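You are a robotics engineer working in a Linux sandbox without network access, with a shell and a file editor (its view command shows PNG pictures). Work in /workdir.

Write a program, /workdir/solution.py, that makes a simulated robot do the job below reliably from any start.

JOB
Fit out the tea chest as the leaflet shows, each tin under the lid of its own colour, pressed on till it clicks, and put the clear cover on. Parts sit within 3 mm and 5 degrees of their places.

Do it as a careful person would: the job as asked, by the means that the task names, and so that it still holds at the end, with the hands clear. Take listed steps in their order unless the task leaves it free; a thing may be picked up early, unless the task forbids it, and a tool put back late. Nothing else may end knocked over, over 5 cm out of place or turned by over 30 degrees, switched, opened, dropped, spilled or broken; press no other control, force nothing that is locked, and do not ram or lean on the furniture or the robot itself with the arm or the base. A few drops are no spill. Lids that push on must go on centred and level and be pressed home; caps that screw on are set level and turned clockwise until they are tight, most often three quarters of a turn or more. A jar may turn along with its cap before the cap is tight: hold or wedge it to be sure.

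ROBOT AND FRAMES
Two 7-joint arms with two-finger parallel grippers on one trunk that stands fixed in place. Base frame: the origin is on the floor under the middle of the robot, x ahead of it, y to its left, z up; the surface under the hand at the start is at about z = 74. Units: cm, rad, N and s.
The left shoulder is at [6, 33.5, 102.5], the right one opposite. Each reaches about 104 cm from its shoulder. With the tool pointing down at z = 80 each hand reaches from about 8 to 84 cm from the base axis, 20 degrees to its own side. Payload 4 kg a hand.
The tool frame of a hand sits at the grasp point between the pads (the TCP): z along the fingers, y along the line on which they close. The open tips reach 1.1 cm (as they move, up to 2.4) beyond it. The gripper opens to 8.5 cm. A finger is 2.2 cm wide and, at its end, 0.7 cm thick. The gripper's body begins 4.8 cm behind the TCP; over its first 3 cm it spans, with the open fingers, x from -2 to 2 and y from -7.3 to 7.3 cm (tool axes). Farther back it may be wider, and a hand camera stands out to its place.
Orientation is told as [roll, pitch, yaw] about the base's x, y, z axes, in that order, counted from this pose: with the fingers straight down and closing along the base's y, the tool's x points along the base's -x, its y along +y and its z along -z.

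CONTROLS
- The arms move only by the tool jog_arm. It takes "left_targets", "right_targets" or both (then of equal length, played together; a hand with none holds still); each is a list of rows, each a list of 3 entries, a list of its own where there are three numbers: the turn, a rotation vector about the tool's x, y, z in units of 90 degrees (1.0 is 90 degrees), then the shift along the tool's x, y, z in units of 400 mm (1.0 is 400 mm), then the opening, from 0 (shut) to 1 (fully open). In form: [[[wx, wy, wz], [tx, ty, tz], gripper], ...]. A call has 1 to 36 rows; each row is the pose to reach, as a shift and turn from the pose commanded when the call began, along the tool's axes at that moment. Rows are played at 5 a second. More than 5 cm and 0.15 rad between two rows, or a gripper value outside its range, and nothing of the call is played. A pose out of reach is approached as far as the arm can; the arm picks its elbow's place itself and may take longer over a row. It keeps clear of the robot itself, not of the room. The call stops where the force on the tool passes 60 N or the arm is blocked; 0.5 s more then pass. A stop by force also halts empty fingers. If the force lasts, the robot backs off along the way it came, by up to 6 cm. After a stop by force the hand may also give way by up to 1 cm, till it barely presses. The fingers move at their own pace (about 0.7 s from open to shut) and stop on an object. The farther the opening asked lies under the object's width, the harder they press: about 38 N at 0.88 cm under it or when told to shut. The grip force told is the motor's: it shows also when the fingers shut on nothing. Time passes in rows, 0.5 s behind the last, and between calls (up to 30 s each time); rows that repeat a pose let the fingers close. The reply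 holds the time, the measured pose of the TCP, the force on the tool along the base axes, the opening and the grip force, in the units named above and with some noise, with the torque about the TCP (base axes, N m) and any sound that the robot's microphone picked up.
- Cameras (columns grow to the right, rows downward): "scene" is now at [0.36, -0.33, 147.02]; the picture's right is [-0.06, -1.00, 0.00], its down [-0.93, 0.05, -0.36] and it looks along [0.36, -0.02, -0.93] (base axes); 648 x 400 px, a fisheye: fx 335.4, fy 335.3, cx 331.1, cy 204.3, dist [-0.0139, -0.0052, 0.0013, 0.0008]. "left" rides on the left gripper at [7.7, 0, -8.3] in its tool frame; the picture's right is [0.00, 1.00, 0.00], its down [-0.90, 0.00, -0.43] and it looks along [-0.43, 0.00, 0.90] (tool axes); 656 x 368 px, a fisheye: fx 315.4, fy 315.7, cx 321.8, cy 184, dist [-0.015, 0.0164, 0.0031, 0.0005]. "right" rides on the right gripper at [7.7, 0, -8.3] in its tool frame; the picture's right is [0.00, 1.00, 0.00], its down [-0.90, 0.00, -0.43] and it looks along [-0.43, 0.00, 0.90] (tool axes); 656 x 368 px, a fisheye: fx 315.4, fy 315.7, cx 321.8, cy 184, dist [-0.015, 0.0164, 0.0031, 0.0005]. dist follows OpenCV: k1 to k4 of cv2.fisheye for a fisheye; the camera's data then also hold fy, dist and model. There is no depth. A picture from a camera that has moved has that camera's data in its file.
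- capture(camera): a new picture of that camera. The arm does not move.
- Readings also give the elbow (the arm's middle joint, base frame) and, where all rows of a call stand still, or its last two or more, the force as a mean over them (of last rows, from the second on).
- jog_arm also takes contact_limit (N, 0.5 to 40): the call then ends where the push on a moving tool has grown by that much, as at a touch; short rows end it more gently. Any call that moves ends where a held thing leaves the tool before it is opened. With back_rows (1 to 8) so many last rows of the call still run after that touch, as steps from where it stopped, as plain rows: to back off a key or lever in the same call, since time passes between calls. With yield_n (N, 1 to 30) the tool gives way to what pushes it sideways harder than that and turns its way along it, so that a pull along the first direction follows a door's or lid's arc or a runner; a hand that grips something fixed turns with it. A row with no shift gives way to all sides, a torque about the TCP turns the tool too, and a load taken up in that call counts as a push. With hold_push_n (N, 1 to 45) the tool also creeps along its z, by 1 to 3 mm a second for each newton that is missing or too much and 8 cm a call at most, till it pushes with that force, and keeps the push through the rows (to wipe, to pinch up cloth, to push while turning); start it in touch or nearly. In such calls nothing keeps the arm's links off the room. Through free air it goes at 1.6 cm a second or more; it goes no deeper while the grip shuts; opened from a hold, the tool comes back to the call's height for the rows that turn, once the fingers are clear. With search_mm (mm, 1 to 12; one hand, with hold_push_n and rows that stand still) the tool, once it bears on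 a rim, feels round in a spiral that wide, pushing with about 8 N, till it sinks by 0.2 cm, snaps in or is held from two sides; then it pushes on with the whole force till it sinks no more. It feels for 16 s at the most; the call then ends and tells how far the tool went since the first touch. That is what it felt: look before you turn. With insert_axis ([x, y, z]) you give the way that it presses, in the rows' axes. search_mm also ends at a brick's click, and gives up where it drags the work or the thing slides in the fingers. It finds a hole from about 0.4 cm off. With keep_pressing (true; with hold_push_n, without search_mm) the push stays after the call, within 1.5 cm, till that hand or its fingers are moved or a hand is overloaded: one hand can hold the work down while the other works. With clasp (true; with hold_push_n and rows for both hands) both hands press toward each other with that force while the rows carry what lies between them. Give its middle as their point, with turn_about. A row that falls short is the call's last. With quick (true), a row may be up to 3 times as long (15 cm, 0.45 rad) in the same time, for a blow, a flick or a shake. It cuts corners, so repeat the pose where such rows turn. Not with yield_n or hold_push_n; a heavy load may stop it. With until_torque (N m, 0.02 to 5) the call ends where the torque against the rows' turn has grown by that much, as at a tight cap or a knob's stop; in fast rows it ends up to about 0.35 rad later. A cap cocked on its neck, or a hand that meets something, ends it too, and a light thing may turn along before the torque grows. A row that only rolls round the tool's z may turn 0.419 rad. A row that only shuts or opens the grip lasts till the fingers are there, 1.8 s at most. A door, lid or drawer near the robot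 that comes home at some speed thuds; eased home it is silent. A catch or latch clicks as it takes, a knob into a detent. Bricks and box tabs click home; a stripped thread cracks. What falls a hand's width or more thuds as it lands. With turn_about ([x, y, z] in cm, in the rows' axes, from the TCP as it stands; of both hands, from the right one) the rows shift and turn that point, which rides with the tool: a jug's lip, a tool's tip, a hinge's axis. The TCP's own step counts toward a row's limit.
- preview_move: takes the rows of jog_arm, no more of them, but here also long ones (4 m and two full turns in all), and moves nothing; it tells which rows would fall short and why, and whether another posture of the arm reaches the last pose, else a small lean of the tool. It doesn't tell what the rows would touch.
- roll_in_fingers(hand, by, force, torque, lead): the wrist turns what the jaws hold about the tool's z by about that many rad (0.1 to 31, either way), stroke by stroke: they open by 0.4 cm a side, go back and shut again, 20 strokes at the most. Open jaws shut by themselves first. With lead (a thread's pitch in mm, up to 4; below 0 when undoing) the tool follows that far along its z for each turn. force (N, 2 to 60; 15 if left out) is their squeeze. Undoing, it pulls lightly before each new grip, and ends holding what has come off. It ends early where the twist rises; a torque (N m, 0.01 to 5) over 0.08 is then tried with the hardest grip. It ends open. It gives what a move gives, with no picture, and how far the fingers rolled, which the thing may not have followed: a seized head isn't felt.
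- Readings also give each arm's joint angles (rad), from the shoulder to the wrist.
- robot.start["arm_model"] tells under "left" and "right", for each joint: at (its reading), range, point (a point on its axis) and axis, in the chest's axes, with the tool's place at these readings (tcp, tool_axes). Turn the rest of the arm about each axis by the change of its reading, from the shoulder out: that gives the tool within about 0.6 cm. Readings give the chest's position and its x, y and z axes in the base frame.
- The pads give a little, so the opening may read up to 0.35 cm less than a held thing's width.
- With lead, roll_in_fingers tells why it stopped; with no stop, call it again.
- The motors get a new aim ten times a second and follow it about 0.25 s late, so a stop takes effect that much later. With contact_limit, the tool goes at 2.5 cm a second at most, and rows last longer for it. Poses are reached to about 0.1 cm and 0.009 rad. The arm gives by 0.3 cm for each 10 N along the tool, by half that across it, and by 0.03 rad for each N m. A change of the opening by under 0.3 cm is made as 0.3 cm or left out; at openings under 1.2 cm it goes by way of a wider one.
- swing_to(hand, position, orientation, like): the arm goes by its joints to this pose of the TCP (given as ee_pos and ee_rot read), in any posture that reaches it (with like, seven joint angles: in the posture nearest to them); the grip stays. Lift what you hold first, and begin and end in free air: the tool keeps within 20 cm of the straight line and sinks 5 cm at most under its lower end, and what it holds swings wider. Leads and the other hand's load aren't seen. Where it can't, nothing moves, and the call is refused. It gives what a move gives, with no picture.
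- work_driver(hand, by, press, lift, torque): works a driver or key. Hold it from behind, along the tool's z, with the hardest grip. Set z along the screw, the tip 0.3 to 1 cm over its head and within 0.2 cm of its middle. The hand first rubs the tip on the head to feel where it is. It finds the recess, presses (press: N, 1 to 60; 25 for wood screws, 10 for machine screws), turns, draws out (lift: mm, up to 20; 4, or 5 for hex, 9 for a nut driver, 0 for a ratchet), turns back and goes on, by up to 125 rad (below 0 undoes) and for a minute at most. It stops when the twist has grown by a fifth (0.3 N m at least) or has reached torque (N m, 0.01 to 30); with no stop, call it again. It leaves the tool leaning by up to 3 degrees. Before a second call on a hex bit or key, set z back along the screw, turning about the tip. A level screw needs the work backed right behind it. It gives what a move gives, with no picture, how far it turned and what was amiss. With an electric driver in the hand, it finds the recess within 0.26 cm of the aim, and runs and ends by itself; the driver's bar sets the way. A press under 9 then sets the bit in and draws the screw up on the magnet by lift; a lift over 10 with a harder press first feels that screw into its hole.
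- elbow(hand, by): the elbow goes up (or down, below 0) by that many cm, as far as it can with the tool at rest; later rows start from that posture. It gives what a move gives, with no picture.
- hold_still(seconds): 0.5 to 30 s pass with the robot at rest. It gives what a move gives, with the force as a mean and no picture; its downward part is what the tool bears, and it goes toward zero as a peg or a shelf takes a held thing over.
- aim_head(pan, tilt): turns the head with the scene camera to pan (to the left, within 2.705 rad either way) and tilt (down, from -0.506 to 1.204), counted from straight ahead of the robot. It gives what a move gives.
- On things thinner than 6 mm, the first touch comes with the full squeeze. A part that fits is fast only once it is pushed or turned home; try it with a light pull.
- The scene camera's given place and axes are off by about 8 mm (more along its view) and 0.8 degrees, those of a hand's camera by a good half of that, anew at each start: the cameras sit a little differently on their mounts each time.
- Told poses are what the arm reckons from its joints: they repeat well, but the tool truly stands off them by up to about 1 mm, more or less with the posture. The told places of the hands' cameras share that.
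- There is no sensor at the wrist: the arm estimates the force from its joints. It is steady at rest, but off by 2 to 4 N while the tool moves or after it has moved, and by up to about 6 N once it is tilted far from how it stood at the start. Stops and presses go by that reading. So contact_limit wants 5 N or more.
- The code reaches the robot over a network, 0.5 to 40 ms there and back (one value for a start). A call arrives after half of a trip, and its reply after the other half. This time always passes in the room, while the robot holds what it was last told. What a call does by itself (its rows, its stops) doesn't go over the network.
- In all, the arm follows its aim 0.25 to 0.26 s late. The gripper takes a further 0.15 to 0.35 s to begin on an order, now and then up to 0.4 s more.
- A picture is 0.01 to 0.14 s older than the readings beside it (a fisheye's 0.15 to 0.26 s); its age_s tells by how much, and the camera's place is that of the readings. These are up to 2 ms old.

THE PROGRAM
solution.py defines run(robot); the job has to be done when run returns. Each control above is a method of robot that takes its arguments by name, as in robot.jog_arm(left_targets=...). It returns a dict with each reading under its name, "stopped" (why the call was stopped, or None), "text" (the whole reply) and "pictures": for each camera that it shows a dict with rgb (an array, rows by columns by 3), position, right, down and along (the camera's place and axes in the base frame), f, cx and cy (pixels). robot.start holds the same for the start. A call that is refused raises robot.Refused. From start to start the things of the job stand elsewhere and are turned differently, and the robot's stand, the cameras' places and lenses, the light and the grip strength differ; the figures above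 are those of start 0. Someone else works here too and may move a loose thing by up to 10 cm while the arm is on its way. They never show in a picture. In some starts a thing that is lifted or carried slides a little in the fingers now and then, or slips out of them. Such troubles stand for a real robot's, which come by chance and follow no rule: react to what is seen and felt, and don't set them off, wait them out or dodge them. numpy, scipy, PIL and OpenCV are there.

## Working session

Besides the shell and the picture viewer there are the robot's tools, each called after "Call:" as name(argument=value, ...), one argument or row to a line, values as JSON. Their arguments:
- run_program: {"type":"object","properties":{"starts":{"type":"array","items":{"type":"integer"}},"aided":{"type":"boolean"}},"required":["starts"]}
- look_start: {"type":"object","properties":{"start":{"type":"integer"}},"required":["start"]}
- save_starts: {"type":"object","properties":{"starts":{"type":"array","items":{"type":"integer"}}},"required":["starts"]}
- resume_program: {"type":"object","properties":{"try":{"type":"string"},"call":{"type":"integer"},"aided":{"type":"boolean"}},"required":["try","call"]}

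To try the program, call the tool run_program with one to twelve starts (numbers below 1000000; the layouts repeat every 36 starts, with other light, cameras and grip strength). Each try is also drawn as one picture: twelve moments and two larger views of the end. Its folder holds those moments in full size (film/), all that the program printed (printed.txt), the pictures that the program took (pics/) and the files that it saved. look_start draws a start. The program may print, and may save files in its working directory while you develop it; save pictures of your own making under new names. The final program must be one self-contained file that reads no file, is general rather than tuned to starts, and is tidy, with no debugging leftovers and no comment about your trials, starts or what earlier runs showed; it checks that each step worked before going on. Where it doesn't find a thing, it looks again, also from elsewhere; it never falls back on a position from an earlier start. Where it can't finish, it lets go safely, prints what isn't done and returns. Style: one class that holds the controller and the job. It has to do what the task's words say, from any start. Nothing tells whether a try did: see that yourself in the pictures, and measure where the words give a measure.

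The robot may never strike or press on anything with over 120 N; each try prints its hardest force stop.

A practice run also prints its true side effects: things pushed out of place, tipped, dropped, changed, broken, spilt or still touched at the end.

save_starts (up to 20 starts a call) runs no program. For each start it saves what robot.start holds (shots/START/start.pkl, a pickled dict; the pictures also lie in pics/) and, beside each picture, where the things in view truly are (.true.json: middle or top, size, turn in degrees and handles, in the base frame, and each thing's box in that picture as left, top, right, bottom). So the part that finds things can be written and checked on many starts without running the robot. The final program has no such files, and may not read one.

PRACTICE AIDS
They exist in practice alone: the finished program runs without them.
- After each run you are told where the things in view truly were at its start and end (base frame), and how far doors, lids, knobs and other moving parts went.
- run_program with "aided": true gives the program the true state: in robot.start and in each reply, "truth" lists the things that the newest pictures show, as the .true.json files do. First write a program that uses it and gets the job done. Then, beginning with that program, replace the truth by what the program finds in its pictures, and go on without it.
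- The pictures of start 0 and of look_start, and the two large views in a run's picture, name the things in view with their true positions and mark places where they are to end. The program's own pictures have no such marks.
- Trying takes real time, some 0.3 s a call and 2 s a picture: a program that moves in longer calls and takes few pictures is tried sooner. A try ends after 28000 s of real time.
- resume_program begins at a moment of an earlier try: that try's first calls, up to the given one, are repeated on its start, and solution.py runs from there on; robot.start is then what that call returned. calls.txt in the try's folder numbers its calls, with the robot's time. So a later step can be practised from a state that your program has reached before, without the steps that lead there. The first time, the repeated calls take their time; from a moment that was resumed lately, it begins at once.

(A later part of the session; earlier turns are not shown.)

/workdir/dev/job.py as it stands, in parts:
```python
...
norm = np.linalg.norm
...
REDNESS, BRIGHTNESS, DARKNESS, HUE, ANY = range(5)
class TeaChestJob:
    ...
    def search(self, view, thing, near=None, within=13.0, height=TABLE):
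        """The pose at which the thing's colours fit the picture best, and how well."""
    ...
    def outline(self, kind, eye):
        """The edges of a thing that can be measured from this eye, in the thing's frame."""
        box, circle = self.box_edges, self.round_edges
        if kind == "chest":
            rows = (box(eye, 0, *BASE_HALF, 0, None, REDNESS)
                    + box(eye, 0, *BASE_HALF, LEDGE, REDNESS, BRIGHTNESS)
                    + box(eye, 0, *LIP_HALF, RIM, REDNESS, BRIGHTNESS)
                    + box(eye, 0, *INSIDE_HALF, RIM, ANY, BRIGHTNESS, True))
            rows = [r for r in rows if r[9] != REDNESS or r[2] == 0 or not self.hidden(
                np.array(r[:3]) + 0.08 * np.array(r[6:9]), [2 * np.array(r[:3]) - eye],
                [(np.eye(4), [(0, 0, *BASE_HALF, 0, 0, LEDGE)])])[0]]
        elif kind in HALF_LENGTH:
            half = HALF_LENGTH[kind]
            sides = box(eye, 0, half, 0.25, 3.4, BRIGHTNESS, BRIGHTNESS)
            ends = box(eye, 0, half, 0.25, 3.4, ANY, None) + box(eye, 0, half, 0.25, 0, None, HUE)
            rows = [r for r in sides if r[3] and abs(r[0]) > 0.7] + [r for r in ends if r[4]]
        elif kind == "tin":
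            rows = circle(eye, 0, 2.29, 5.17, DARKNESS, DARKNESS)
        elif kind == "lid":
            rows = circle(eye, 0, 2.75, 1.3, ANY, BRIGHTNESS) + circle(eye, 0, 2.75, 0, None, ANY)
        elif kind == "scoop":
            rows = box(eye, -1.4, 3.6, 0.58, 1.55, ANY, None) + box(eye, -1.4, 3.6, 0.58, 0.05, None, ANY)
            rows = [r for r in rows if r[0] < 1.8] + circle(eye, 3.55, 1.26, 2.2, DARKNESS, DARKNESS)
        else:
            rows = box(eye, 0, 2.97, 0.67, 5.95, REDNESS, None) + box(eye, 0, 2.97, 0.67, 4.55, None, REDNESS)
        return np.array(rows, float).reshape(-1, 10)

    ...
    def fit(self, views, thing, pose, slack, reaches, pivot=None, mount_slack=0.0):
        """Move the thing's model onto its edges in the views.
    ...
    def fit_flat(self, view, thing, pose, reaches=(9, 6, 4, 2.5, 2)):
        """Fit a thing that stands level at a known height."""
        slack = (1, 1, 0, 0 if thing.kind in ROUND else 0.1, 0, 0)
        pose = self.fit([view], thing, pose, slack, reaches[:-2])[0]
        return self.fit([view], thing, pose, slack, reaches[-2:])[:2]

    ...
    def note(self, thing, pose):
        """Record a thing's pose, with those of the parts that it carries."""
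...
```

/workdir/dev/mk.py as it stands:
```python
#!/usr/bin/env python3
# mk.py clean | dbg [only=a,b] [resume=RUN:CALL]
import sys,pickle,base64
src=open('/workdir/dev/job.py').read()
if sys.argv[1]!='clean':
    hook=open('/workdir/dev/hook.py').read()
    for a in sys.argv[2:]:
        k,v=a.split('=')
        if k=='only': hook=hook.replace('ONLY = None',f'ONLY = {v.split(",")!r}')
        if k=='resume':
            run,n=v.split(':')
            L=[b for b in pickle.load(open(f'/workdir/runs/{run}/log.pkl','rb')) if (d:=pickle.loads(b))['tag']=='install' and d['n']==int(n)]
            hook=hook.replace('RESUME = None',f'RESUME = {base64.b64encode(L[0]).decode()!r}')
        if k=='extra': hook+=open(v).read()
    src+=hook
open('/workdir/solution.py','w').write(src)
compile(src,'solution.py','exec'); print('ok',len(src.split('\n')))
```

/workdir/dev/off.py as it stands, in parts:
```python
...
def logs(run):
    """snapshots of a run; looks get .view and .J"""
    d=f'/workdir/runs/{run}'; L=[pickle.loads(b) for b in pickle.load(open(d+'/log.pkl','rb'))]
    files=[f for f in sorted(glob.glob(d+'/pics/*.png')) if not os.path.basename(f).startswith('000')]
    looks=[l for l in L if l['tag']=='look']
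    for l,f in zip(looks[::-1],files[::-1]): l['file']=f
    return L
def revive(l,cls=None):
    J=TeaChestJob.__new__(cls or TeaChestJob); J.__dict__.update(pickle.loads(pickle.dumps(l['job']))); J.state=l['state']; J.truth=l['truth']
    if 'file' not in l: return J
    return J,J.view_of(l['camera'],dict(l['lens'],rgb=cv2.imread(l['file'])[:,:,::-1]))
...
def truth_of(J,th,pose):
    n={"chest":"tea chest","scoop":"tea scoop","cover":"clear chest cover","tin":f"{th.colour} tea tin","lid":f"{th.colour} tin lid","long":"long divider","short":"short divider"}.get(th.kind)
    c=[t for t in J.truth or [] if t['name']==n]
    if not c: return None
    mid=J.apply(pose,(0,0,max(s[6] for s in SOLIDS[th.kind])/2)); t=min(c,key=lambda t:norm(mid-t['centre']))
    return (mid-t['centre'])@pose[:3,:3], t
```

View /tmp/a.png

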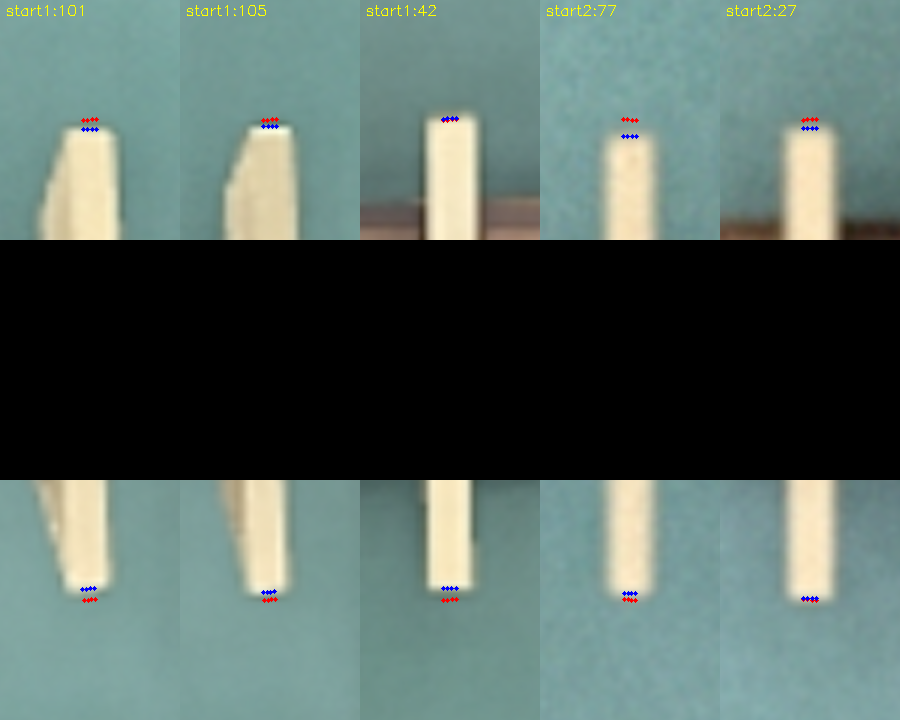

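View /tmp/b.png

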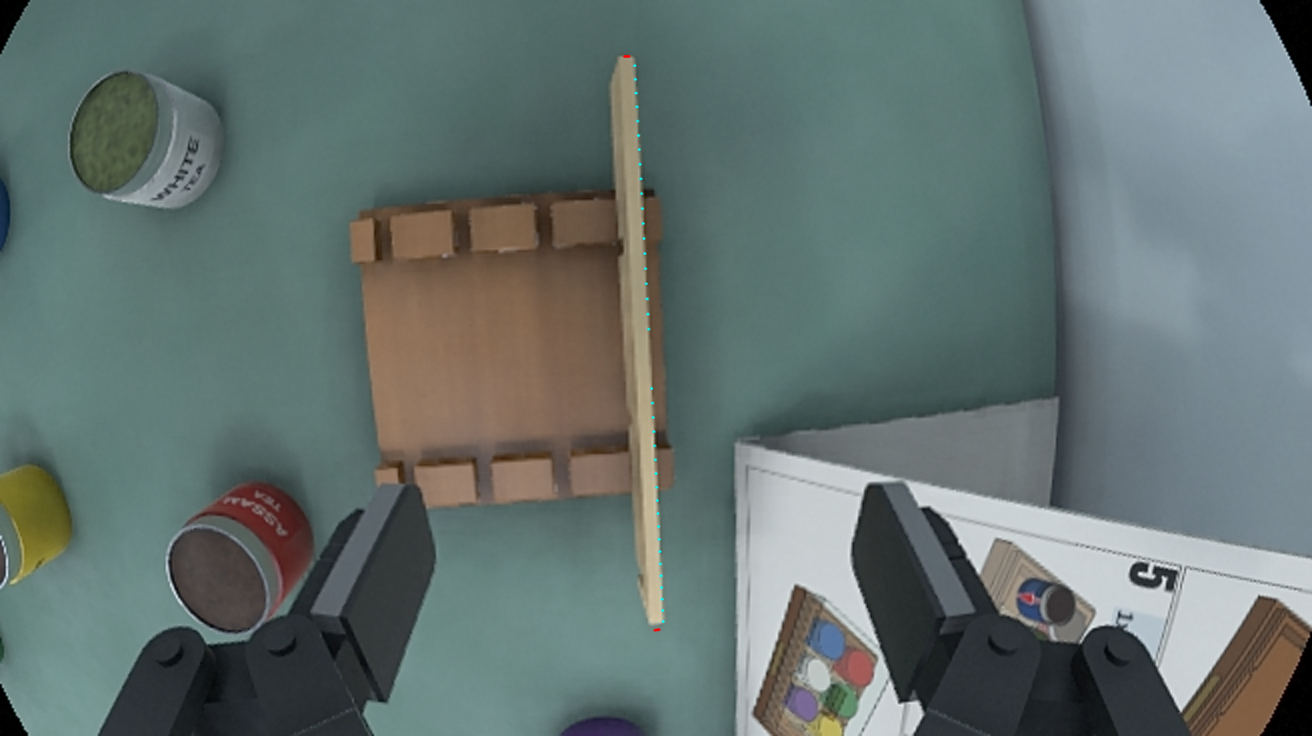

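```bash
cd /workdir/dev && cat > t15.py <<'E'
from off import *
for run in sys.argv[1:]:
    for l in logs(run):
        if l['tag']!='look' or l['who']!='approach': continue
        J,v=revive(l); ps=[d for d in J.dividers if not d.done]
        if not ps: continue
        p=ps[0]
        if p.grasp is None:
            pose,sc=J.search(v,J.rack,J.rack.pose[:3,3]); J.note(J.rack,pose)
        pose=J.fit_flat(v,p,p.pose,(14,9,6,4,2.5,2))[0]
        q,sh,_=J.fit([v],p,pose,(1,1,1,0.1,0,0),(6,4,3,2))
        e,t=truth_of(J,p,q)
        print(run,l['n'],p.kind,round(sh,2),'err',e,'dist',round(norm(v.pose[:3,3]-q[:3,3]),1),t['size'])
E
python3 t15.py 013_start1 013_start2 013_start4
```

```text
013_start1 28 short 1.0 err [ 0.07  0.01 -0.16] dist 24.5 [13.1, 0.5, 3.4]
013_start1 42 short 1.0 err [ 0.05  0.01 -0.21] dist 24.6 [13.1, 0.5, 3.4]
013_start1 46 short 1.0 err [ 0.07  0.03 -0.19] dist 26.1 [13.1, 0.5, 3.4]
013_start1 50 short 1.0 err [ 0.09 -0.03 -0.27] dist 27.7 [13.1, 0.5, 3.4]
013_start1 54 short 1.0 err [ 0.06  0.01 -0.17] dist 29.1 [13.1, 0.5, 3.4]
013_start1 68 short 1.0 err [-0.02 -0.04 -0.1 ] dist 24.5 [13.1, 0.5, 3.4]
013_start1 83 short 1.0 err [-0.01  0.05 -0.28] dist 24.6 [13.1, 0.5, 3.4]
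013_start1 87 short 1.0 err [ 0.06  0.04 -0.12] dist 25.9 [13.1, 0.5, 3.4]
013_start1 101 long 1.0 err [ 0.01 -0.04 -0.29] dist 24.5 [20.6, 0.5, 3.4]
013_start1 105 long 1.0 err [ 0.02 -0.06 -0.23] dist 26.1 [20.6, 0.5, 3.4]
013_start1 109 long 1.0 err [ 0.04 -0.06 -0.29] dist 27.6 [20.6, 0.5, 3.4]
013_start1 113 long 1.0 err [ 0.03 -0.05 -0.29] dist 29.1 [20.6, 0.5, 3.4]
013_start1 117 long 1.0 err [ 0.04 -0.02 -0.25] dist 30.6 [20.6, 0.5, 3.4]
013_start1 121 long 1.0 err [ 0.12 -0.04 -0.4 ] dist 32.0 [20.6, 0.5, 3.4]
013_start2 27 short 1.0 err [ 0.06 -0.04 -0.17] dist 24.3 [13.1, 0.5, 3.4]
013_start2 31 short 1.0 err [ 0.07 -0.04 -0.17] dist 26.1 [13.1, 0.5, 3.4]
013_start2 45 short 1.0 err [ 0.08 -0.07 -0.14] dist 24.4 [13.1, 0.5, 3.4]
013_start2 59 short 1.0 err [ 0.15 -0.08 -0.28] dist 24.6 [13.1, 0.5, 3.4]
013_start2 63 short 1.0 err [ 0.11 -0.09 -0.12] dist 25.9 [13.1, 0.5, 3.4]
013_start2 77 long 1.0 err [ 0.1   0.03 -0.3 ] dist 24.7 [20.6, 0.5, 3.4]
013_start2 81 long 1.0 err [ 0.04  0.   -0.21] dist 26.0 [20.6, 0.5, 3.4]
013_start2 85 long 1.0 err [ 0.04 -0.   -0.2 ] dist 27.6 [20.6, 0.5, 3.4]
013_start2 89 long 1.0 err [ 0.07 -0.03 -0.32] dist 29.2 [20.6, 0.5, 3.4]
013_start2 93 long 1.0 err [ 0.03 -0.03 -0.24] dist 30.6 [20.6, 0.5, 3.4]
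013_start2 97 long 1.0 err [ 0.06 -0.03 -0.25] dist 32.1 [20.6, 0.5, 3.4]
013_start4 27 short 1.0 err [ 0.08 -0.1  -0.19] dist 24.8 [13.1, 0.5, 3.4]
013_start4 31 short 1.0 err [ 0.06 -0.06 -0.08] dist 25.9 [13.1, 0.5, 3.4]
013_start4 45 short 1.0 err [ 0.07 -0.07 -0.15] dist 24.5 [13.1, 0.5, 3.4]
013_start4 59 short 1.0 err [ 0.01 -0.   -0.19] dist 24.5 [13.1, 0.5, 3.4]
013_start4 63 short 1.0 err [-0.02 -0.02 -0.25] dist 26.0 [13.1, 0.5, 3.4]
013_start4 67 short 0.97 err [-0.01 -0.03 -0.16] dist 27.5 [13.1, 0.5, 3.4]
013_start4 81 long 1.0 err [ 0.13 -0.06 -0.26] dist 24.6 [20.6, 0.5, 3.4]
013_start4 85 long 1.0 err [ 0.08 -0.12 -0.25] dist 25.9 [20.6, 0.5, 3.4]
013_start4 89 long 1.0 err [ 0.11 -0.07 -0.22] dist 27.3 [20.6, 0.5, 3.4]
013_start4 93 long 1.0 err [ 0.11 -0.09 -0.24] dist 29.0 [20.6, 0.5, 3.4]
013_start4 97 long 1.0 err [ 0.08 -0.08 -0.31] dist 30.5 [20.6, 0.5, 3.4]
013_start4 101 long 1.0 err [ 0.04 -0.13 -0.31] dist 32.0 [20.6, 0.5, 3.4]
```

```bash
cd /workdir/dev && python3 - <<'E'
s=open('job.py').read()
s=s.replace("ends = box(eye, 0, half, 0.25, 3.4, ANY, None) + box(eye, 0, half, 0.25, 0, None, HUE)","ends = box(eye, 0, 0.99 * half, 0.25, 3.4, ANY, None) + box(eye, 0, half, 0.25, 0, None, HUE)")
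open('job.py','w').write(s)
E
cat t12.py; python3 t12.py 013_start1 013_start2 013_start4 011_start3 011_start6 011_start9 | cut -c1-150
```

```text
from off import *
import collections
R=collections.defaultdict(list)
for run in sys.argv[1:]:
    L=logs(run); cur=None; done=set()
    for l in L:
        if l['tag']=='install': cur=l['part']; seen=set(); continue
        if l['who'] not in ('approach','line_up','check') or 'divider' not in cur or l['who'] in seen: continue
        seen.add(l['who']); J,v=revive(l); p=[d for d in J.dividers if not d.done][0]
        if l['who']=='approach':
            pose,sc=J.search(v,J.rack,J.rack.pose[:3,3]); J.note(J.rack,pose); pose,sh=J.fit_flat(v,p,p.pose)
            rackpose=pose
        elif l['who']=='line_up':
            pivot=inv(p.grip)@J.frame(z=J.tip(0.5)-0.5)
            pose,sh,_=J.fit([v],p,v.tool@p.grip,(0.2,0.1,0.15,0.01,0.015,0.003),(10,6,4,3),pivot)
            p.pose=pose; c,csh=J.fit_flat(v,J.chest,J.chest.pose,(4,3,2))
        else:
            c,csh=J.fit_flat(v,J.chest,J.chest.pose,(4,3,2)); pose,sh=J.fit_flat(v,p,p.pose,(6,4,3,2))
        e,t=truth_of(J,p,pose); sg=np.sign(J.apply(inv(pose),v.pose[:3,3])[0]); e[:2]*=sg
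        R[l['who'],p.kind].append((*e,sh))
        if abs(e[0])>0.12 or sh<0.8: print(run,l['n'],l['who'],p.kind,e,round(sh,2),t['tilt'])
for k,v in R.items(): print(k,len(v),'mean',np.mean(v,0),'std',np.std(v,0))
013_start4 37 line_up short [-0.14 -0.02 -0.04] 1.0 0
013_start4 51 line_up short [-0.15 -0.03  0.09] 1.0 1
011_start3 40 check short [ 0.17 -0.04  0.05] 1.0 0
011_start3 42 approach short [-0.28 -0.03  0.  ] 0.5 0
011_start3 48 line_up short [ 0.21 -0.07  0.04] 0.83 0
011_start3 55 check short [ 0.13 -0.05  0.05] 1.0 0
011_start3 57 approach short [-0.23 -0.03  0.  ] 0.5 0
011_start3 63 line_up short [ 0.41 -0.08  0.18] 0.67 1
011_start6 40 approach short [-0.19  0.01  0.  ] 0.25 0
011_start6 91 check long [-0.01  0.07  0.05] 0.5 0
011_start9 26 approach short [-0.08 -0.    0.  ] 0.5 0
011_start9 90 check long [-0.13 -0.03  0.05] 1.0 0
('approach', 'short') 18 mean [-0.05  0.01  0.    0.88] std [0.1  0.04 0.   0.24]
('line_up', 'short') 18 mean [-0.01 -0.07  0.03  0.97] std [0.13 0.04 0.08 0.08]
('approach', 'long') 6 mean [-0.01  0.03  0.    1.  ] std [0.05 0.05 0.   0.  ]
('check', 'short') 9 mean [ 0.1  -0.05  0.05  1.  ] std [0.03 0.05 0.   0.  ]
('line_up', 'long') 3 mean [ 0.04 -0.02  0.03  0.98] std [0.04 0.04 0.03 0.03]
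('check', 'long') 3 mean [-0.06  0.    0.05  0.83] std [0.05 0.05 0.   0.24]
```

```bash
cd /workdir && python3 dev/mk.py dbg && cat > dev/sum.sh <<'E'
#!/bin/bash
# short digest of a run's log: odd events only
for d in "$@"; do echo "#### $d"; python3 - "$d" <<'P'
import sys,re
L=open(f'/workdir/runs/{sys.argv[1]}/log.txt').read().split('\n')
cur='stock'; n={}; offs={}
for l in L:
    if l.startswith('==='): cur=l[4:]; n[cur]=dict(look=0,find=0,pd=0,adj=0); offs[cur]=[]
    elif cur in n:
        if '] look' in l: n[cur]['look']+=1
        if 'find>' in l or '(look_at)' in l and False: n[cur]['find']+=1
        if 'put_down>move' in l: n[cur]['pd']+=1
        if l.startswith('    offset'): m=re.search(r' (None|[\d.e-]+) \(',l); offs[cur].append(m.group(1)[:4])
    if l.startswith(('LOST','Stopped','Trace','Not done')): print('  ',cur,'::',l[:150])
    m=re.search(r'grip .* (True|False) change \((\S+) (\S+) (\S+) \| (\S+) (\S+) (\S+)\)',l)
    if m and (m.group(1)=='False' or max(abs(float(m.group(i))) for i in (2,3,4))>0.25 or abs(float(m.group(6)))>2): print('  ',cur,'::',l.strip())
print('  '+'; '.join(f"{k.split(' (')[0].replace(' divider','')}@{k.split('call ')[1][:-1]} L{v['look']}{' PD%d'%v['pd'] if v['pd'] else ''} {'/'.join(offs[k])}" for k,v in n.items()))
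P
done
E
chmod +x dev/sum.sh; dev/sum.sh 011_start3
```

```text
ok 1231
#### 011_start3
  short@25 L3 0.15; short@40 L3 0.06; short@55 L3 0.09; long@69 L4 0.20/0.06; red tin@96 L3 0.05; green tin@110 L3 0.13; yellow tin@124 L3 0.03; blue tin@140 L3 0.11; white tin@154 L3 0.10; purple tin@168 L3 0.13; red lid@182 L4 0.44/0.08; green lid@213 L4 0.17/0.07; yellow lid@244 L4 0.23/0.02; blue lid@274 L4 0.29/0.01; white lid@304 L4 0.29/0.02; purple lid@334 L3 0.14; scoop@352 L3 0.06; cover@367 L3 0.10
```

Call:
run_program(
  starts=[1,2,4,9,5,7],
  aided=true,
)

```text
start 1: the program ran to its end; ended at 566 s after 327 calls; force stops 0; side effects: none; picture: runs/014_start1/film.png
truly, at the start (base frame, cm): tea chest middle [45.4, -6.9, 76.1], turned 16.0 degrees; short divider middle [71.4, 27.2, 77.5], turned -91.0 degrees; short divider middle [74.4, 27.1, 77.5], turned -91.0 degrees; short divider middle [77.4, 27.1, 77.5], turned -91.0 degrees; long divider middle [80.4, 27.1, 77.5], turned -91.0 degrees; red tea tin middle [62.9, 19.9, 76.6], turned 146.0 degrees; green tea tin middle [36.4, 13.2, 76.6], turned -74.0 degrees; yellow tea tin middle [47.6, 21.4, 76.6], turned 11.0 degrees; blue tea tin middle [46.3, 37.4, 76.6], turned -65.0 degrees; white tea tin middle [60.8, 37.8, 76.6], turned 45.0 degrees; purple tea tin middle [77.3, 5.8, 76.6], turned -143.0 degrees; tea scoop middle [71.7, -5.6, 75.1], turned 114.0 degrees; clear chest cover middle [83.3, -39.6, 77.0], turned -110.0 degrees; red tin lid middle [60.7, -46.4, 74.6], turned 47.0 degrees; green tin lid middle [62.5, -35.9, 74.6], turned -64.0 degrees; yellow tin lid middle [54.8, -26.4, 74.6], turned -87.0 degrees
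truly, at the end (base frame, cm): tea chest middle [45.4, -6.9, 76.1], turned 16.0 degrees; short divider middle [40.1, -8.5, 76.4], turned 106.0 degrees; short divider middle [46.4, -6.7, 76.4], turned -74.0 degrees; short divider middle [52.6, -4.9, 76.4], turned -74.0 degrees; long divider middle [43.7, -7.5, 76.4], turned 16.0 degrees; red tea tin middle [36.0, -6.3, 77.3], turned 116.0 degrees; green tea tin middle [42.3, -4.4, 77.3], turned -77.0 degrees; yellow tea tin middle [48.5, -2.7, 77.3], turned -6.0 degrees; blue tea tin middle [37.8, -12.7, 77.3], turned -118.0 degrees; white tea tin middle [44.1, -10.7, 77.3], turned -18.0 degrees; purple tea tin middle [50.2, -9.0, 77.3], turned -162.0 degrees; tea scoop middle [55.2, -4.1, 75.8], turned 16.0 degrees; clear chest cover middle [45.5, -6.9, 79.8], turned 16.0 degrees; red tin lid middle [36.0, -6.3, 79.6], turned 112.0 degrees; green tin lid middle [42.3, -4.4, 79.6], turned -19.0 degrees; yellow tin lid middle [48.5, -2.7, 79.6], turned -58.0 degrees
The tea chest is fitted out.
calls 327 cpu 29 robot time 565.5

start 2: the program ran to its end; ended at 103 s after 57 calls; force stops 0; side effects: none; picture: runs/014_start2/film.png
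truly, at the start (base frame, cm): tea chest middle [56.7, 1.7, 76.1], turned -91.0 degrees; short divider middle [59.9, 35.3, 77.5], turned -90.0 degrees; short divider middle [62.9, 35.3, 77.5], turned -90.0 degrees; short divider middle [65.9, 35.3, 77.5], turned -90.0 degrees; long divider middle [68.9, 35.3, 77.5], turned -90.0 degrees; red tea tin middle [47.1, 23.7, 76.6], turned 65.0 degrees; green tea tin middle [71.2, 11.4, 76.6], turned 95.0 degrees; yellow tea tin middle [32.3, 32.0, 76.6], turned 28.0 degrees; blue tea tin middle [35.5, 12.5, 76.6], turned -63.0 degrees; white tea tin middle [74.0, 2.0, 76.6], turned 16.0 degrees; purple tea tin middle [41.9, 39.3, 76.6], turned 105.0 degrees; tea scoop middle [61.4, -18.1, 75.1], turned 47.0 degrees; clear chest cover middle [79.6, -40.1, 77.0], turned 153.0 degrees; red tin lid middle [39.7, -33.2, 74.6], turned 17.0 degrees; green tin lid middle [48.5, -41.4, 74.6], turned 162.0 degrees; yellow tin lid middle [49.5, -18.5, 74.6], turned -90.0 degrees
truly, at the end (base frame, cm): tea chest middle [56.7, 1.7, 76.1], turned -91.0 degrees; short divider middle [61.5, 34.4, 78.2], turned -90.0 degrees; short divider middle [63.0, 35.3, 77.5], turned -90.0 degrees; short divider middle [65.9, 35.3, 77.5], turned -90.0 degrees; long divider middle [68.9, 35.3, 77.5], turned -90.0 degrees; red tea tin middle [47.1, 23.7, 76.6], turned 65.0 degrees; green tea tin middle [71.2, 11.4, 76.6], turned 95.0 degrees; yellow tea tin middle [32.3, 32.0, 76.6], turned 28.0 degrees; blue tea tin middle [35.5, 12.5, 76.6], turned -63.0 degrees; white tea tin middle [74.0, 2.0, 76.6], turned 16.0 degrees; purple tea tin middle [41.9, 39.3, 76.6], turned 105.0 degrees; tea scoop middle [61.4, -18.1, 75.1], turned 47.0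 degrees; clear chest cover middle [79.6, -40.1, 77.0], turned 153.0 degrees; red tin lid middle [39.7, -33.2, 74.6], turned 17.0 degrees; green tin lid middle [48.5, -41.4, 74.6], turned 162.0 degrees; yellow tin lid middle [49.5, -18.5, 74.6], turned -90.0 degrees
LOST short divider call 32 at (58.96 27.99 86.33 | 66.8 -0.3 -179.8)
Stopped: the short divider could not be measured
Not done: short divider, short divider, short divider, long divider, red tin, green tin, yellow tin, blue tin, white tin, purple tin, red lid, green lid, yellow lid, blue lid, white lid, purple lid, scoop, cover
calls 57 cpu 13 robot time 103.1

start 4: the program ran to its end; ended at 640 s after 362 calls; force stops 0; side effects: none; picture: runs/014_start4/film.png
truly, at the start (base frame, cm): tea chest middle [62.5, -3.0, 76.1], turned -90.0 degrees; short divider middle [71.1, 22.8, 77.5], turned -90.0 degrees; short divider middle [74.1, 22.8, 77.5], turned -90.0 degrees; short divider middle [77.1, 22.7, 77.5], turned -90.0 degrees; long divider middle [80.1, 22.7, 77.5], turned -90.0 degrees; red tea tin middle [63.9, 36.8, 76.6], turned 146.0 degrees; green tea tin middle [61.0, 26.0, 76.6], turned 156.0 degrees; yellow tea tin middle [44.8, 47.5, 76.6], turned -56.0 degrees; blue tea tin middle [53.6, 38.2, 76.6], turned -126.0 degrees; white tea tin middle [40.3, 23.1, 76.6], turned -76.0 degrees; purple tea tin middle [42.1, 5.1, 76.6], turned -145.0 degrees; tea scoop middle [53.4, -26.6, 75.1], turned -10.0 degrees; clear chest cover middle [84.4, -40.9, 77.0], turned -18.0 degrees; red tin lid middle [47.9, -45.5, 74.6], turned -4.0 degrees; green tin lid middle [59.6, -48.5, 74.6], turned -84.0 degrees; yellow tin lid middle [42.6, -3.8, 74.6], turned -107.0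 degrees
truly, at the end (base frame, cm): tea chest middle [62.5, -3.0, 76.1], turned -90.0 degrees; short divider middle [62.5, 2.7, 76.4], turned -180.0 degrees; short divider middle [62.5, -3.8, 76.4], turned -180.0 degrees; short divider middle [62.6, -10.3, 76.4], turned -180.0 degrees; long divider middle [62.5, -1.0, 76.4], turned -90.0 degrees; red tea tin middle [65.6, 5.8, 77.3], turned 118.0 degrees; green tea tin middle [65.8, -0.6, 77.3], turned 127.0 degrees; yellow tea tin middle [65.6, -7.2, 77.3], turned -108.0 degrees; blue tea tin middle [59.2, 5.8, 77.3], turned -162.0 degrees; white tea tin middle [59.2, -0.7, 77.3], turned -100.0 degrees; purple tea tin middle [59.3, -7.2, 77.3], turned -155.0 degrees; tea scoop middle [62.5, -13.1, 75.8], turned -90.0 degrees; clear chest cover middle [62.6, -3.0, 79.8], turned 90.0 degrees; red tin lid middle [65.6, 5.8, 79.6], turned 52.0 degrees; green tin lid middle [65.8, -0.6, 79.6], turned -44.0 degrees; yellow tin lid middle [65.6, -7.2, 79.6], turned -131.0 degrees
The tea chest is fitted out.
calls 362 cpu 31 robot time 639.7

start 9: the program ran to its end; ended at 253 s after 143 calls; force stops 0; side effects: none; picture: runs/014_start9/film.png
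truly, at the start (base frame, cm): tea chest middle [61.9, 0.4, 76.1], turned -92.0 degrees; short divider middle [71.0, 32.0, 77.5], turned -90.0 degrees; short divider middle [74.0, 32.0, 77.5], turned -90.0 degrees; short divider middle [77.0, 32.0, 77.5], turned -90.0 degrees; long divider middle [80.0, 32.0, 77.5], turned -90.0 degrees; red tea tin middle [57.0, 23.0, 76.6], turned -93.0 degrees; green tea tin middle [47.5, -2.5, 76.6], turned 180.0 degrees; yellow tea tin middle [71.7, 50.9, 76.6], turned -171.0 degrees; blue tea tin middle [59.4, 46.1, 76.6], turned -66.0 degrees; white tea tin middle [47.1, 12.0, 76.6], turned -56.0 degrees; purple tea tin middle [41.7, 29.4, 76.6], turned 16.0 degrees; tea scoop middle [77.0, 8.9, 75.1], turned 74.0 degrees; clear chest cover middle [86.4, -36.3, 77.0], turned -137.0 degrees; red tin lid middle [53.1, -42.0, 74.6], turned -136.0 degrees; green tin lid middle [75.9, -13.3, 74.6], turned 40.0 degrees; yellow tin lid middle [65.5, -41.1, 74.6], turned -163.0 degrees
truly, at the end (base frame, cm): tea chest middle [61.9, 0.4, 76.1], turned -92.0 degrees; short divider middle [62.1, 5.9, 76.4], turned 178.0 degrees; short divider middle [61.9, -0.6, 76.4], turned 178.0 degrees; short divider middle [61.6, -7.1, 76.4], turned 178.0 degrees; long divider middle [62.0, 2.1, 76.4], turned -92.0 degrees; red tea tin middle [65.4, 9.0, 77.3], turned -115.0 degrees; green tea tin middle [65.0, 2.6, 77.3], turned 168.0 degrees; yellow tea tin middle [72.8, 55.5, 76.6], turned 166.0 degrees; blue tea tin middle [59.4, 46.1, 76.6], turned -66.0 degrees; white tea tin middle [47.1, 12.0, 76.6], turned -56.0 degrees; purple tea tin middle [41.7, 29.4, 76.6], turned 16.0 degrees; tea scoop middle [77.0, 8.9, 75.1], turned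 74.0 degrees; clear chest cover middle [86.4, -36.3, 77.0], turned -137.0 degrees; red tin lid middle [53.1, -42.0, 74.6], turned -136.0 degrees; green tin lid middle [75.9, -13.3, 74.6], turned 40.0 degrees; yellow tin lid middle [65.5, -41.1, 74.6], turned -163.0 degrees
LOST red tin call 87 at (57.57 22.06 88.39 | 54.2 -0.1 179.9)
LOST yellow tin call 126 at (71.58 49.84 88.33 | -9.2 -0.2 180.0)
Stopped: the yellow tin is not to be found
Not done: yellow tin, blue tin, white tin, purple tin, red lid, green lid, yellow lid, blue lid, white lid, purple lid, scoop, cover
calls 143 cpu 17 robot time 252.6

start 5: the program ran to its end; ended at 655 s after 390 calls; force stops 0; side effects: none; picture: runs/014_start5/film.png
truly, at the start (base frame, cm): tea chest middle [57.5, 2.0, 76.1], turned -90.0 degrees; short divider middle [66.0, 32.0, 77.5], turned -90.0 degrees; short divider middle [69.0, 32.0, 77.5], turned -90.0 degrees; short divider middle [72.0, 32.0, 77.5], turned -90.0 degrees; long divider middle [75.0, 32.0, 77.5], turned -90.0 degrees; red tea tin middle [62.7, 51.5, 76.6], turned 27.0 degrees; green tea tin middle [42.2, 14.6, 76.6], turned -139.0 degrees; yellow tea tin middle [40.7, 42.4, 76.6], turned -76.0 degrees; blue tea tin middle [84.8, 38.9, 76.6], turned 132.0 degrees; white tea tin middle [53.2, 31.9, 76.6], turned 19.0 degrees; purple tea tin middle [61.1, 20.3, 76.6], turned -81.0 degrees; tea scoop middle [70.8, 2.3, 75.1], turned -26.0 degrees; clear chest cover middle [80.1, -40.3, 77.0], turned -2.0 degrees; red tin lid middle [45.0, -46.5, 74.6], turned -10.0 degrees; green tin lid middle [58.0, -29.5, 74.6], turned 41.0 degrees; yellow tin lid middle [44.1, 1.9, 74.6], turned -87.0 degrees
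truly, at the end (base frame, cm): tea chest middle [57.5, 2.0, 76.1], turned -90.0 degrees; short divider middle [57.5, 7.6, 76.4], turned 180.0 degrees; short divider middle [57.5, 1.1, 76.4], turned -180.0 degrees; short divider middle [57.5, -5.4, 76.4], turned 180.0 degrees; long divider middle [57.5, 3.9, 76.4], turned -90.0 degrees; red tea tin middle [60.7, 10.9, 77.3], turned -20.0 degrees; green tea tin middle [60.7, 4.4, 77.3], turned -139.0 degrees; blue tea tin middle [54.2, 10.9, 77.3], turned 95.0 degrees; white tea tin middle [54.3, 4.4, 77.3], turned -14.0 degrees; purple tea tin middle [54.2, -2.1, 77.3], turned -102.0 degrees; tea scoop middle [57.4, -8.1, 75.8], turned -90.0 degrees; clear chest cover middle [57.6, 2.0, 79.8], turned 90.0 degrees; red tin lid middle [60.7, 10.9, 79.6], turned 37.0 degrees; green tin lid middle [60.7, 4.4, 79.6], turned 62.0 degrees; yellow tin lid middle [60.7, -2.2, 79.6], turned -103.0 degrees; blue tin lid middle [54.2, 10.9, 79.6], turned -35.0 degrees
The tea chest is fitted out.
calls 390 cpu 29 robot time 654.9

start 7: the program ran to its end; ended at 248 s after 147 calls; force stops 0; side effects: none; picture: runs/014_start7/film.png
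truly, at the start (base frame, cm): tea chest middle [48.6, 3.4, 76.1], turned 174.0 degrees; short divider middle [63.2, 34.4, 77.5], turned -95.0 degrees; short divider middle [66.2, 34.1, 77.5], turned -95.0 degrees; short divider middle [69.2, 33.9, 77.5], turned -95.0 degrees; long divider middle [72.2, 33.6, 77.5], turned -95.0 degrees; red tea tin middle [47.4, 36.1, 76.6], turned -40.0 degrees; green tea tin middle [39.0, 19.9, 76.6], turned 119.0 degrees; yellow tea tin middle [88.5, 38.3, 76.6], turned 72.0 degrees; blue tea tin middle [38.1, 47.2, 76.6], turned -76.0 degrees; white tea tin middle [55.1, 26.8, 76.6], turned 96.0 degrees; purple tea tin middle [62.2, 51.2, 76.6], turned -115.0 degrees; tea scoop middle [70.1, 11.3, 75.1], turned -22.0 degrees; clear chest cover middle [81.0, -25.0, 77.0], turned 12.0 degrees; red tin lid middle [52.2, -30.2, 74.6], turned -84.0 degrees; green tin lid middle [61.3, -22.7, 74.6], turned 103.0 degrees; yellow tin lid middle [54.6, -40.9, 74.6], turned -173.0 degrees
truly, at the end (base frame, cm): tea chest middle [48.6, 3.4, 76.1], turned 174.0 degrees; short divider middle [54.2, 2.8, 76.4], turned -96.0 degrees; short divider middle [47.7, 3.5, 76.4], turned -96.0 degrees; short divider middle [41.3, 4.2, 76.4], turned -96.0 degrees; long divider middle [50.5, 3.2, 76.4], turned 174.0 degrees; red tea tin middle [57.0, -0.7, 77.3], turned -80.0 degrees; green tea tin middle [50.5, 0.0, 77.3], turned 101.0 degrees; yellow tea tin middle [89.8, 41.5, 76.6], turned 73.0 degrees; blue tea tin middle [38.1, 47.2, 76.6], turned -76.0 degrees; white tea tin middle [55.1, 26.8, 76.6], turned 96.0 degrees; purple tea tin middle [62.2, 51.2, 76.6], turned -115.0 degrees; clear chest cover middle [81.0, -25.0, 77.0],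 turned 12.0 degrees; red tin lid middle [52.2, -30.2, 74.6], turned -84.0 degrees; green tin lid middle [61.3, -22.7, 74.6], turned 103.0 degrees; yellow tin lid middle [54.6, -40.9, 74.6], turned -173.0 degrees; blue tin lid middle [35.7, -27.0, 74.6], turned -100.0 degrees
Stopped: the yellow tin is not to be found
Not done: yellow tin, blue tin, white tin, purple tin, red lid, green lid, yellow lid, blue lid, white lid, purple lid, scoop, cover
calls 147 cpu 15 robot time 248.4
```

```bash
cd /workdir && dev/sum.sh 014_start1 014_start4 014_start5 014_start2 014_start9 014_start7; sed -n '/=== short/,$p' runs/014_start2/log.txt | head -40 | cut -c1-260
```

```text
#### 014_start1
  short@26 L3 0.09; short@40 L3 0.07; short@54 L3 0.02; long@68 L3 0.11; red tin@83 L4 0.17/0.12; green tin@107 L3 0.11; yellow tin@121 L3 0.07; blue tin@135 L3 0.07; white tin@149 L3 0.04; purple tin@163 L3 0.07; red lid@177 L4 0.20/0.04; green lid@207 L3 0.03; yellow lid@225 L3 0.09; blue lid@243 L3 0.13; white lid@261 L3 0.07; purple lid@279 L3 0.14; scoop@298 L3 0.11; cover@312 L3 0.11
#### 014_start4
   long divider (call 84) :: grip long divider True change (-0.07 0.03 -0.40 | -0.2 0.3 -0.0)
   scoop (call 333) :: grip scoop True change (0.01 -0.01 -0.13 | 0.0 2.2 0.0)
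  short@25 L3 0.07; short@39 L5 PD1 0.08; short@69 L3 0.02; long@84 L5 PD1 0.06; red tin@114 L3 0.07; green tin@129 L3 0.10; yellow tin@143 L3 0.09; blue tin@157 L3 0.06; white tin@171 L3 0.09; purple tin@185 L5 0.11; red lid@208 L3 0.12; green lid@228 L3 0.06; yellow lid@247 L3 0.16; blue lid@266 L3 0.11; white lid@285 L3 0.07; purple lid@304 L4 0.25/0.03; scoop@333 L3 0.02; cover@347 L3 0.03
#### 014_start5
   short divider (call 25) :: grip short divider True change (-0.00 0.05 -0.30 | -0.0 0.8 -0.0)
   blue tin (call 133) :: grip blue tin True change (-0.01 0.05 0.26 | 0.0 -0.3 -0.0)
   white tin (call 147) :: grip white tin True change (-0.20 0.06 0.32 | -0.0 -1.0 -0.0)
   white lid (call 303) :: grip white lid True change (0.01 -0.01 0.32 | 0.0 -0.8 0.0)
  short@25 L3 0.06; short@39 L3 0.04; short@53 L3 0.06; long@67 L3 0.05; red tin@81 L4 0.19/0.08; green tin@105 L3 0.08; yellow tin@119 L3 0.06; blue tin@133 L3 0.13; white tin@147 L4 0.19/0.05; purple tin@171 L3 0.09; red lid@185 L4 0.17/0.09; green lid@214 L4 0.20/0.07; yellow lid@243 L4 0.18/0.08; blue lid@273 L4 0.36/0.01; white lid@303 L4 0.17/0.04; purple lid@332 L4 0.22/0.06; scoop@361 L3 0.09; cover@375 L3 0.08
#### 014_start2
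   short divider (call 25) :: LOST short divider call 32 at (58.96 27.99 86.33 | 66.8 -0.3 -179.8)
   short divider (call 25) :: Stopped: the short divider could not be measured
   short divider (call 25) :: Not done: short divider, short divider, short divider, long divider, red tin, green tin, yellow tin, blue tin, white tin, purple tin, red lid, green l
  short@25 L13 
#### 014_start9
   red tin (call 80) :: LOST red tin call 87 at (57.57 22.06 88.39 | 54.2 -0.1 179.9)
   yellow tin (call 118) :: LOST yellow tin call 126 at (71.58 49.84 88.33 | -9.2 -0.2 180.0)
   yellow tin (call 118) :: Stopped: the yellow tin is not to be found
   yellow tin (call 118) :: Not done: yellow tin, blue tin, white tin, purple tin, red lid, green lid, yellow lid, blue lid, white lid, purple lid, scoop, cover
  short@24 L3 0.02; short@38 L3 0.01; short@52 L3 0.03; long@66 L3 0.07; red tin@80 L5 0.10; green tin@103 L3 0.14; yellow tin@118 L7 
#### 014_start7
   yellow tin (call 130) :: Stopped: the yellow tin is not to be found
   yellow tin (call 130) :: Not done: yellow tin, blue tin, white tin, purple tin, red lid, green lid, yellow lid, blue lid, white lid, purple lid, scoop, cover
  short@26 L3 0.05; short@40 L3 0.08; short@54 L3 0.02; long@68 L3 0.02; red tin@82 L5 0.22/0.17/0.03; green tin@116 L3 0.07; yellow tin@130 L6 
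=== short divider (call 25)
    plan short divider left cost 5.1 pick (59.98 34.79 80.14 | -91.4 0.0 0.0)
  [26] t61 approach>travel 12  L [59.45 32.9  88.95] [-0.002, 0.3, -1.595] F[-1.4, -0.3, -0.6] w8.53 g0.0
  [27] look left (approach)
    search rack 0.89 (64.40 35.16 74.00 | -91.3 0.0 0.0)
    fit short divider 1.00 (59.83 35.20 75.80 | -90.0 0.0 0.0) err[-0.07 -0.1   0.  ] 0.0deg
    fit short divider 1.00 (59.83 35.20 75.80 | -90.0 0.0 0.0) err[-0.07 -0.1   0.  ] 0.0deg
    search red tin 0.15 (61.28 35.76 74.00 | 119.4 0.0 0.0) err[14.18 12.06  0.  ]
    search purple tin 0.97 (41.52 39.40 74.00 | -4.5 0.0 0.0) err[-0.38  0.1   0.  ]
    fit purple tin 1.00 (41.73 39.30 74.00 | -4.5 0.0 0.0) err[-0.17 -0.    0.  ]
    fit purple tin 1.00 (41.73 39.30 74.00 | -4.5 0.0 0.0) err[-0.17 -0.    0.  ]
    plan short divider left cost 4.7 pick (59.83 35.20 80.14 | -90.0 0.0 0.0)
  [28] t64 grab>travel 6  L [59.86 35.21 82.85] [0.002, -0.004, -1.574] F[-1.1, 0.7, -1.5] w1.87 g0.1
  [29] t65 grab>move 6 {'contact_limit': 10} L [59.81 35.12 80.11] [0.0, 0.005, -1.568] F[-1.6, 0.6, -1.1] w1.87 g0.0
  [30] t67 grab>set_opening 2  L [59.81 35.11 80.1 ] [0.0, 0.005, -1.568] F[-1.5, 1.0, -0.8] w0.47 g31.7
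  [31] t68 pick>move 3  L [59.81 35.15 82.18] [0.001, 0.005, -1.568] F[-1.6, -0.1, -2.2] w0.47 g31.6
  [32] t70 line_up>travel 19  L [58.96 27.99 86.33] [-0.003, 0.005, -1.976] F[-1.1, 1.0, -2.3] w0.0 g27.1  !! stopped in row 7 (left hand): the held thing left the tool
LOST short divider call 32 at (58.96 27.99 86.33 | 66.8 -0.3 -179.8)
    plan short divider left cost 8.6 pick (58.98 28.07 78.34 | 180.0 0.0 0.0)
  [33] t73 approach>travel 14  L [57.08 28.49 87.25] [0.0, 0.304, -3.14] F[-0.3, 0.3, -1.4] w8.53 g0.1
  [34] look left (approach)
    fit short divider 0.08 (59.10 27.66 74.00 | 16.4 0.0 0.0) err[-2.4  -6.74 -2.5 ] -73.6deg truetilt 47
    fit short divider 0.00 (59.06 27.77 74.00 | 16.3 0.0 0.0) err[-2.44 -6.63 -2.5 ] -73.7deg truetilt 47
  [35] t75 look_at>travel 7  L [63.49 35.69 93.52] [0.0, 0.295, -3.14] F[-0.5, 0.8, -1.3] w8.53 g0.1
  [36] look left (look_at)
    search rack 0.95 (64.40 35.16 74.00 | -90.0 0.0 0.0)
    search red tin 0.93 (46.88 23.32 74.00 | 17.2 0.0 0.0) err[-0.22 -0.38  0.  ]
    fit red tin 1.00 (47.00 23.62 74.00 | 17.2 0.0 0.0) err[-0.1  -0.08  0.  ]
    fit red tin 1.00 (47.00 23.62 74.00 | 17.2 0.0 0.0) err[-0.1  -0.08  0.  ]
    plan short divider left cost 8.5 pick (58.98 28.07 78.34 | 180.0 0.0 0.0)
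  [37] t78 approach>travel 7  L [57.31 28.59 88.77] [-0.002, 0.295, -3.14] F[-0.8, 1.2, -0.8] w8.53 g0.1
  [38] look left (approach)
    fit short divider 0.17 (59.47 27.91 74.00 | 3.5 0.0 0.0) err[-2.03 -6.49 -2.5 ] -86.5deg truetilt 47
    fit short divider 0.15 (59.47 27.93 74.00 | 3.7 0.0 0.0) err[-2.03 -6.47 -2.5 ] -86.3deg truetilt 47
  [39] t80 look_at>travel 7  L [63.48 35.6  93.56] [0.0, 0.304, -3.14] F[0.4, 0.3, 1.1] w8.53 g0.0
  [40] look left (look_at)
    search rack 0.96 (64.40 35.04 74.00 | -90.0 0.0 0.0)
    search red tin 0.92 (46.80 23.46 74.00 | 16.6 0.0 0.0) err[-0.3  -0.24  0.  ]
    fit red tin 1.00 (46.96 23.62 74.00 | 16.6 0.0 0.0) err[-0.14 -0.08  0.  ]
    fit red tin 1.00 (46.96 23.62 74.00 | 16.6 0.0 0.0) err[-0.14 -0.08  0.  ]
```

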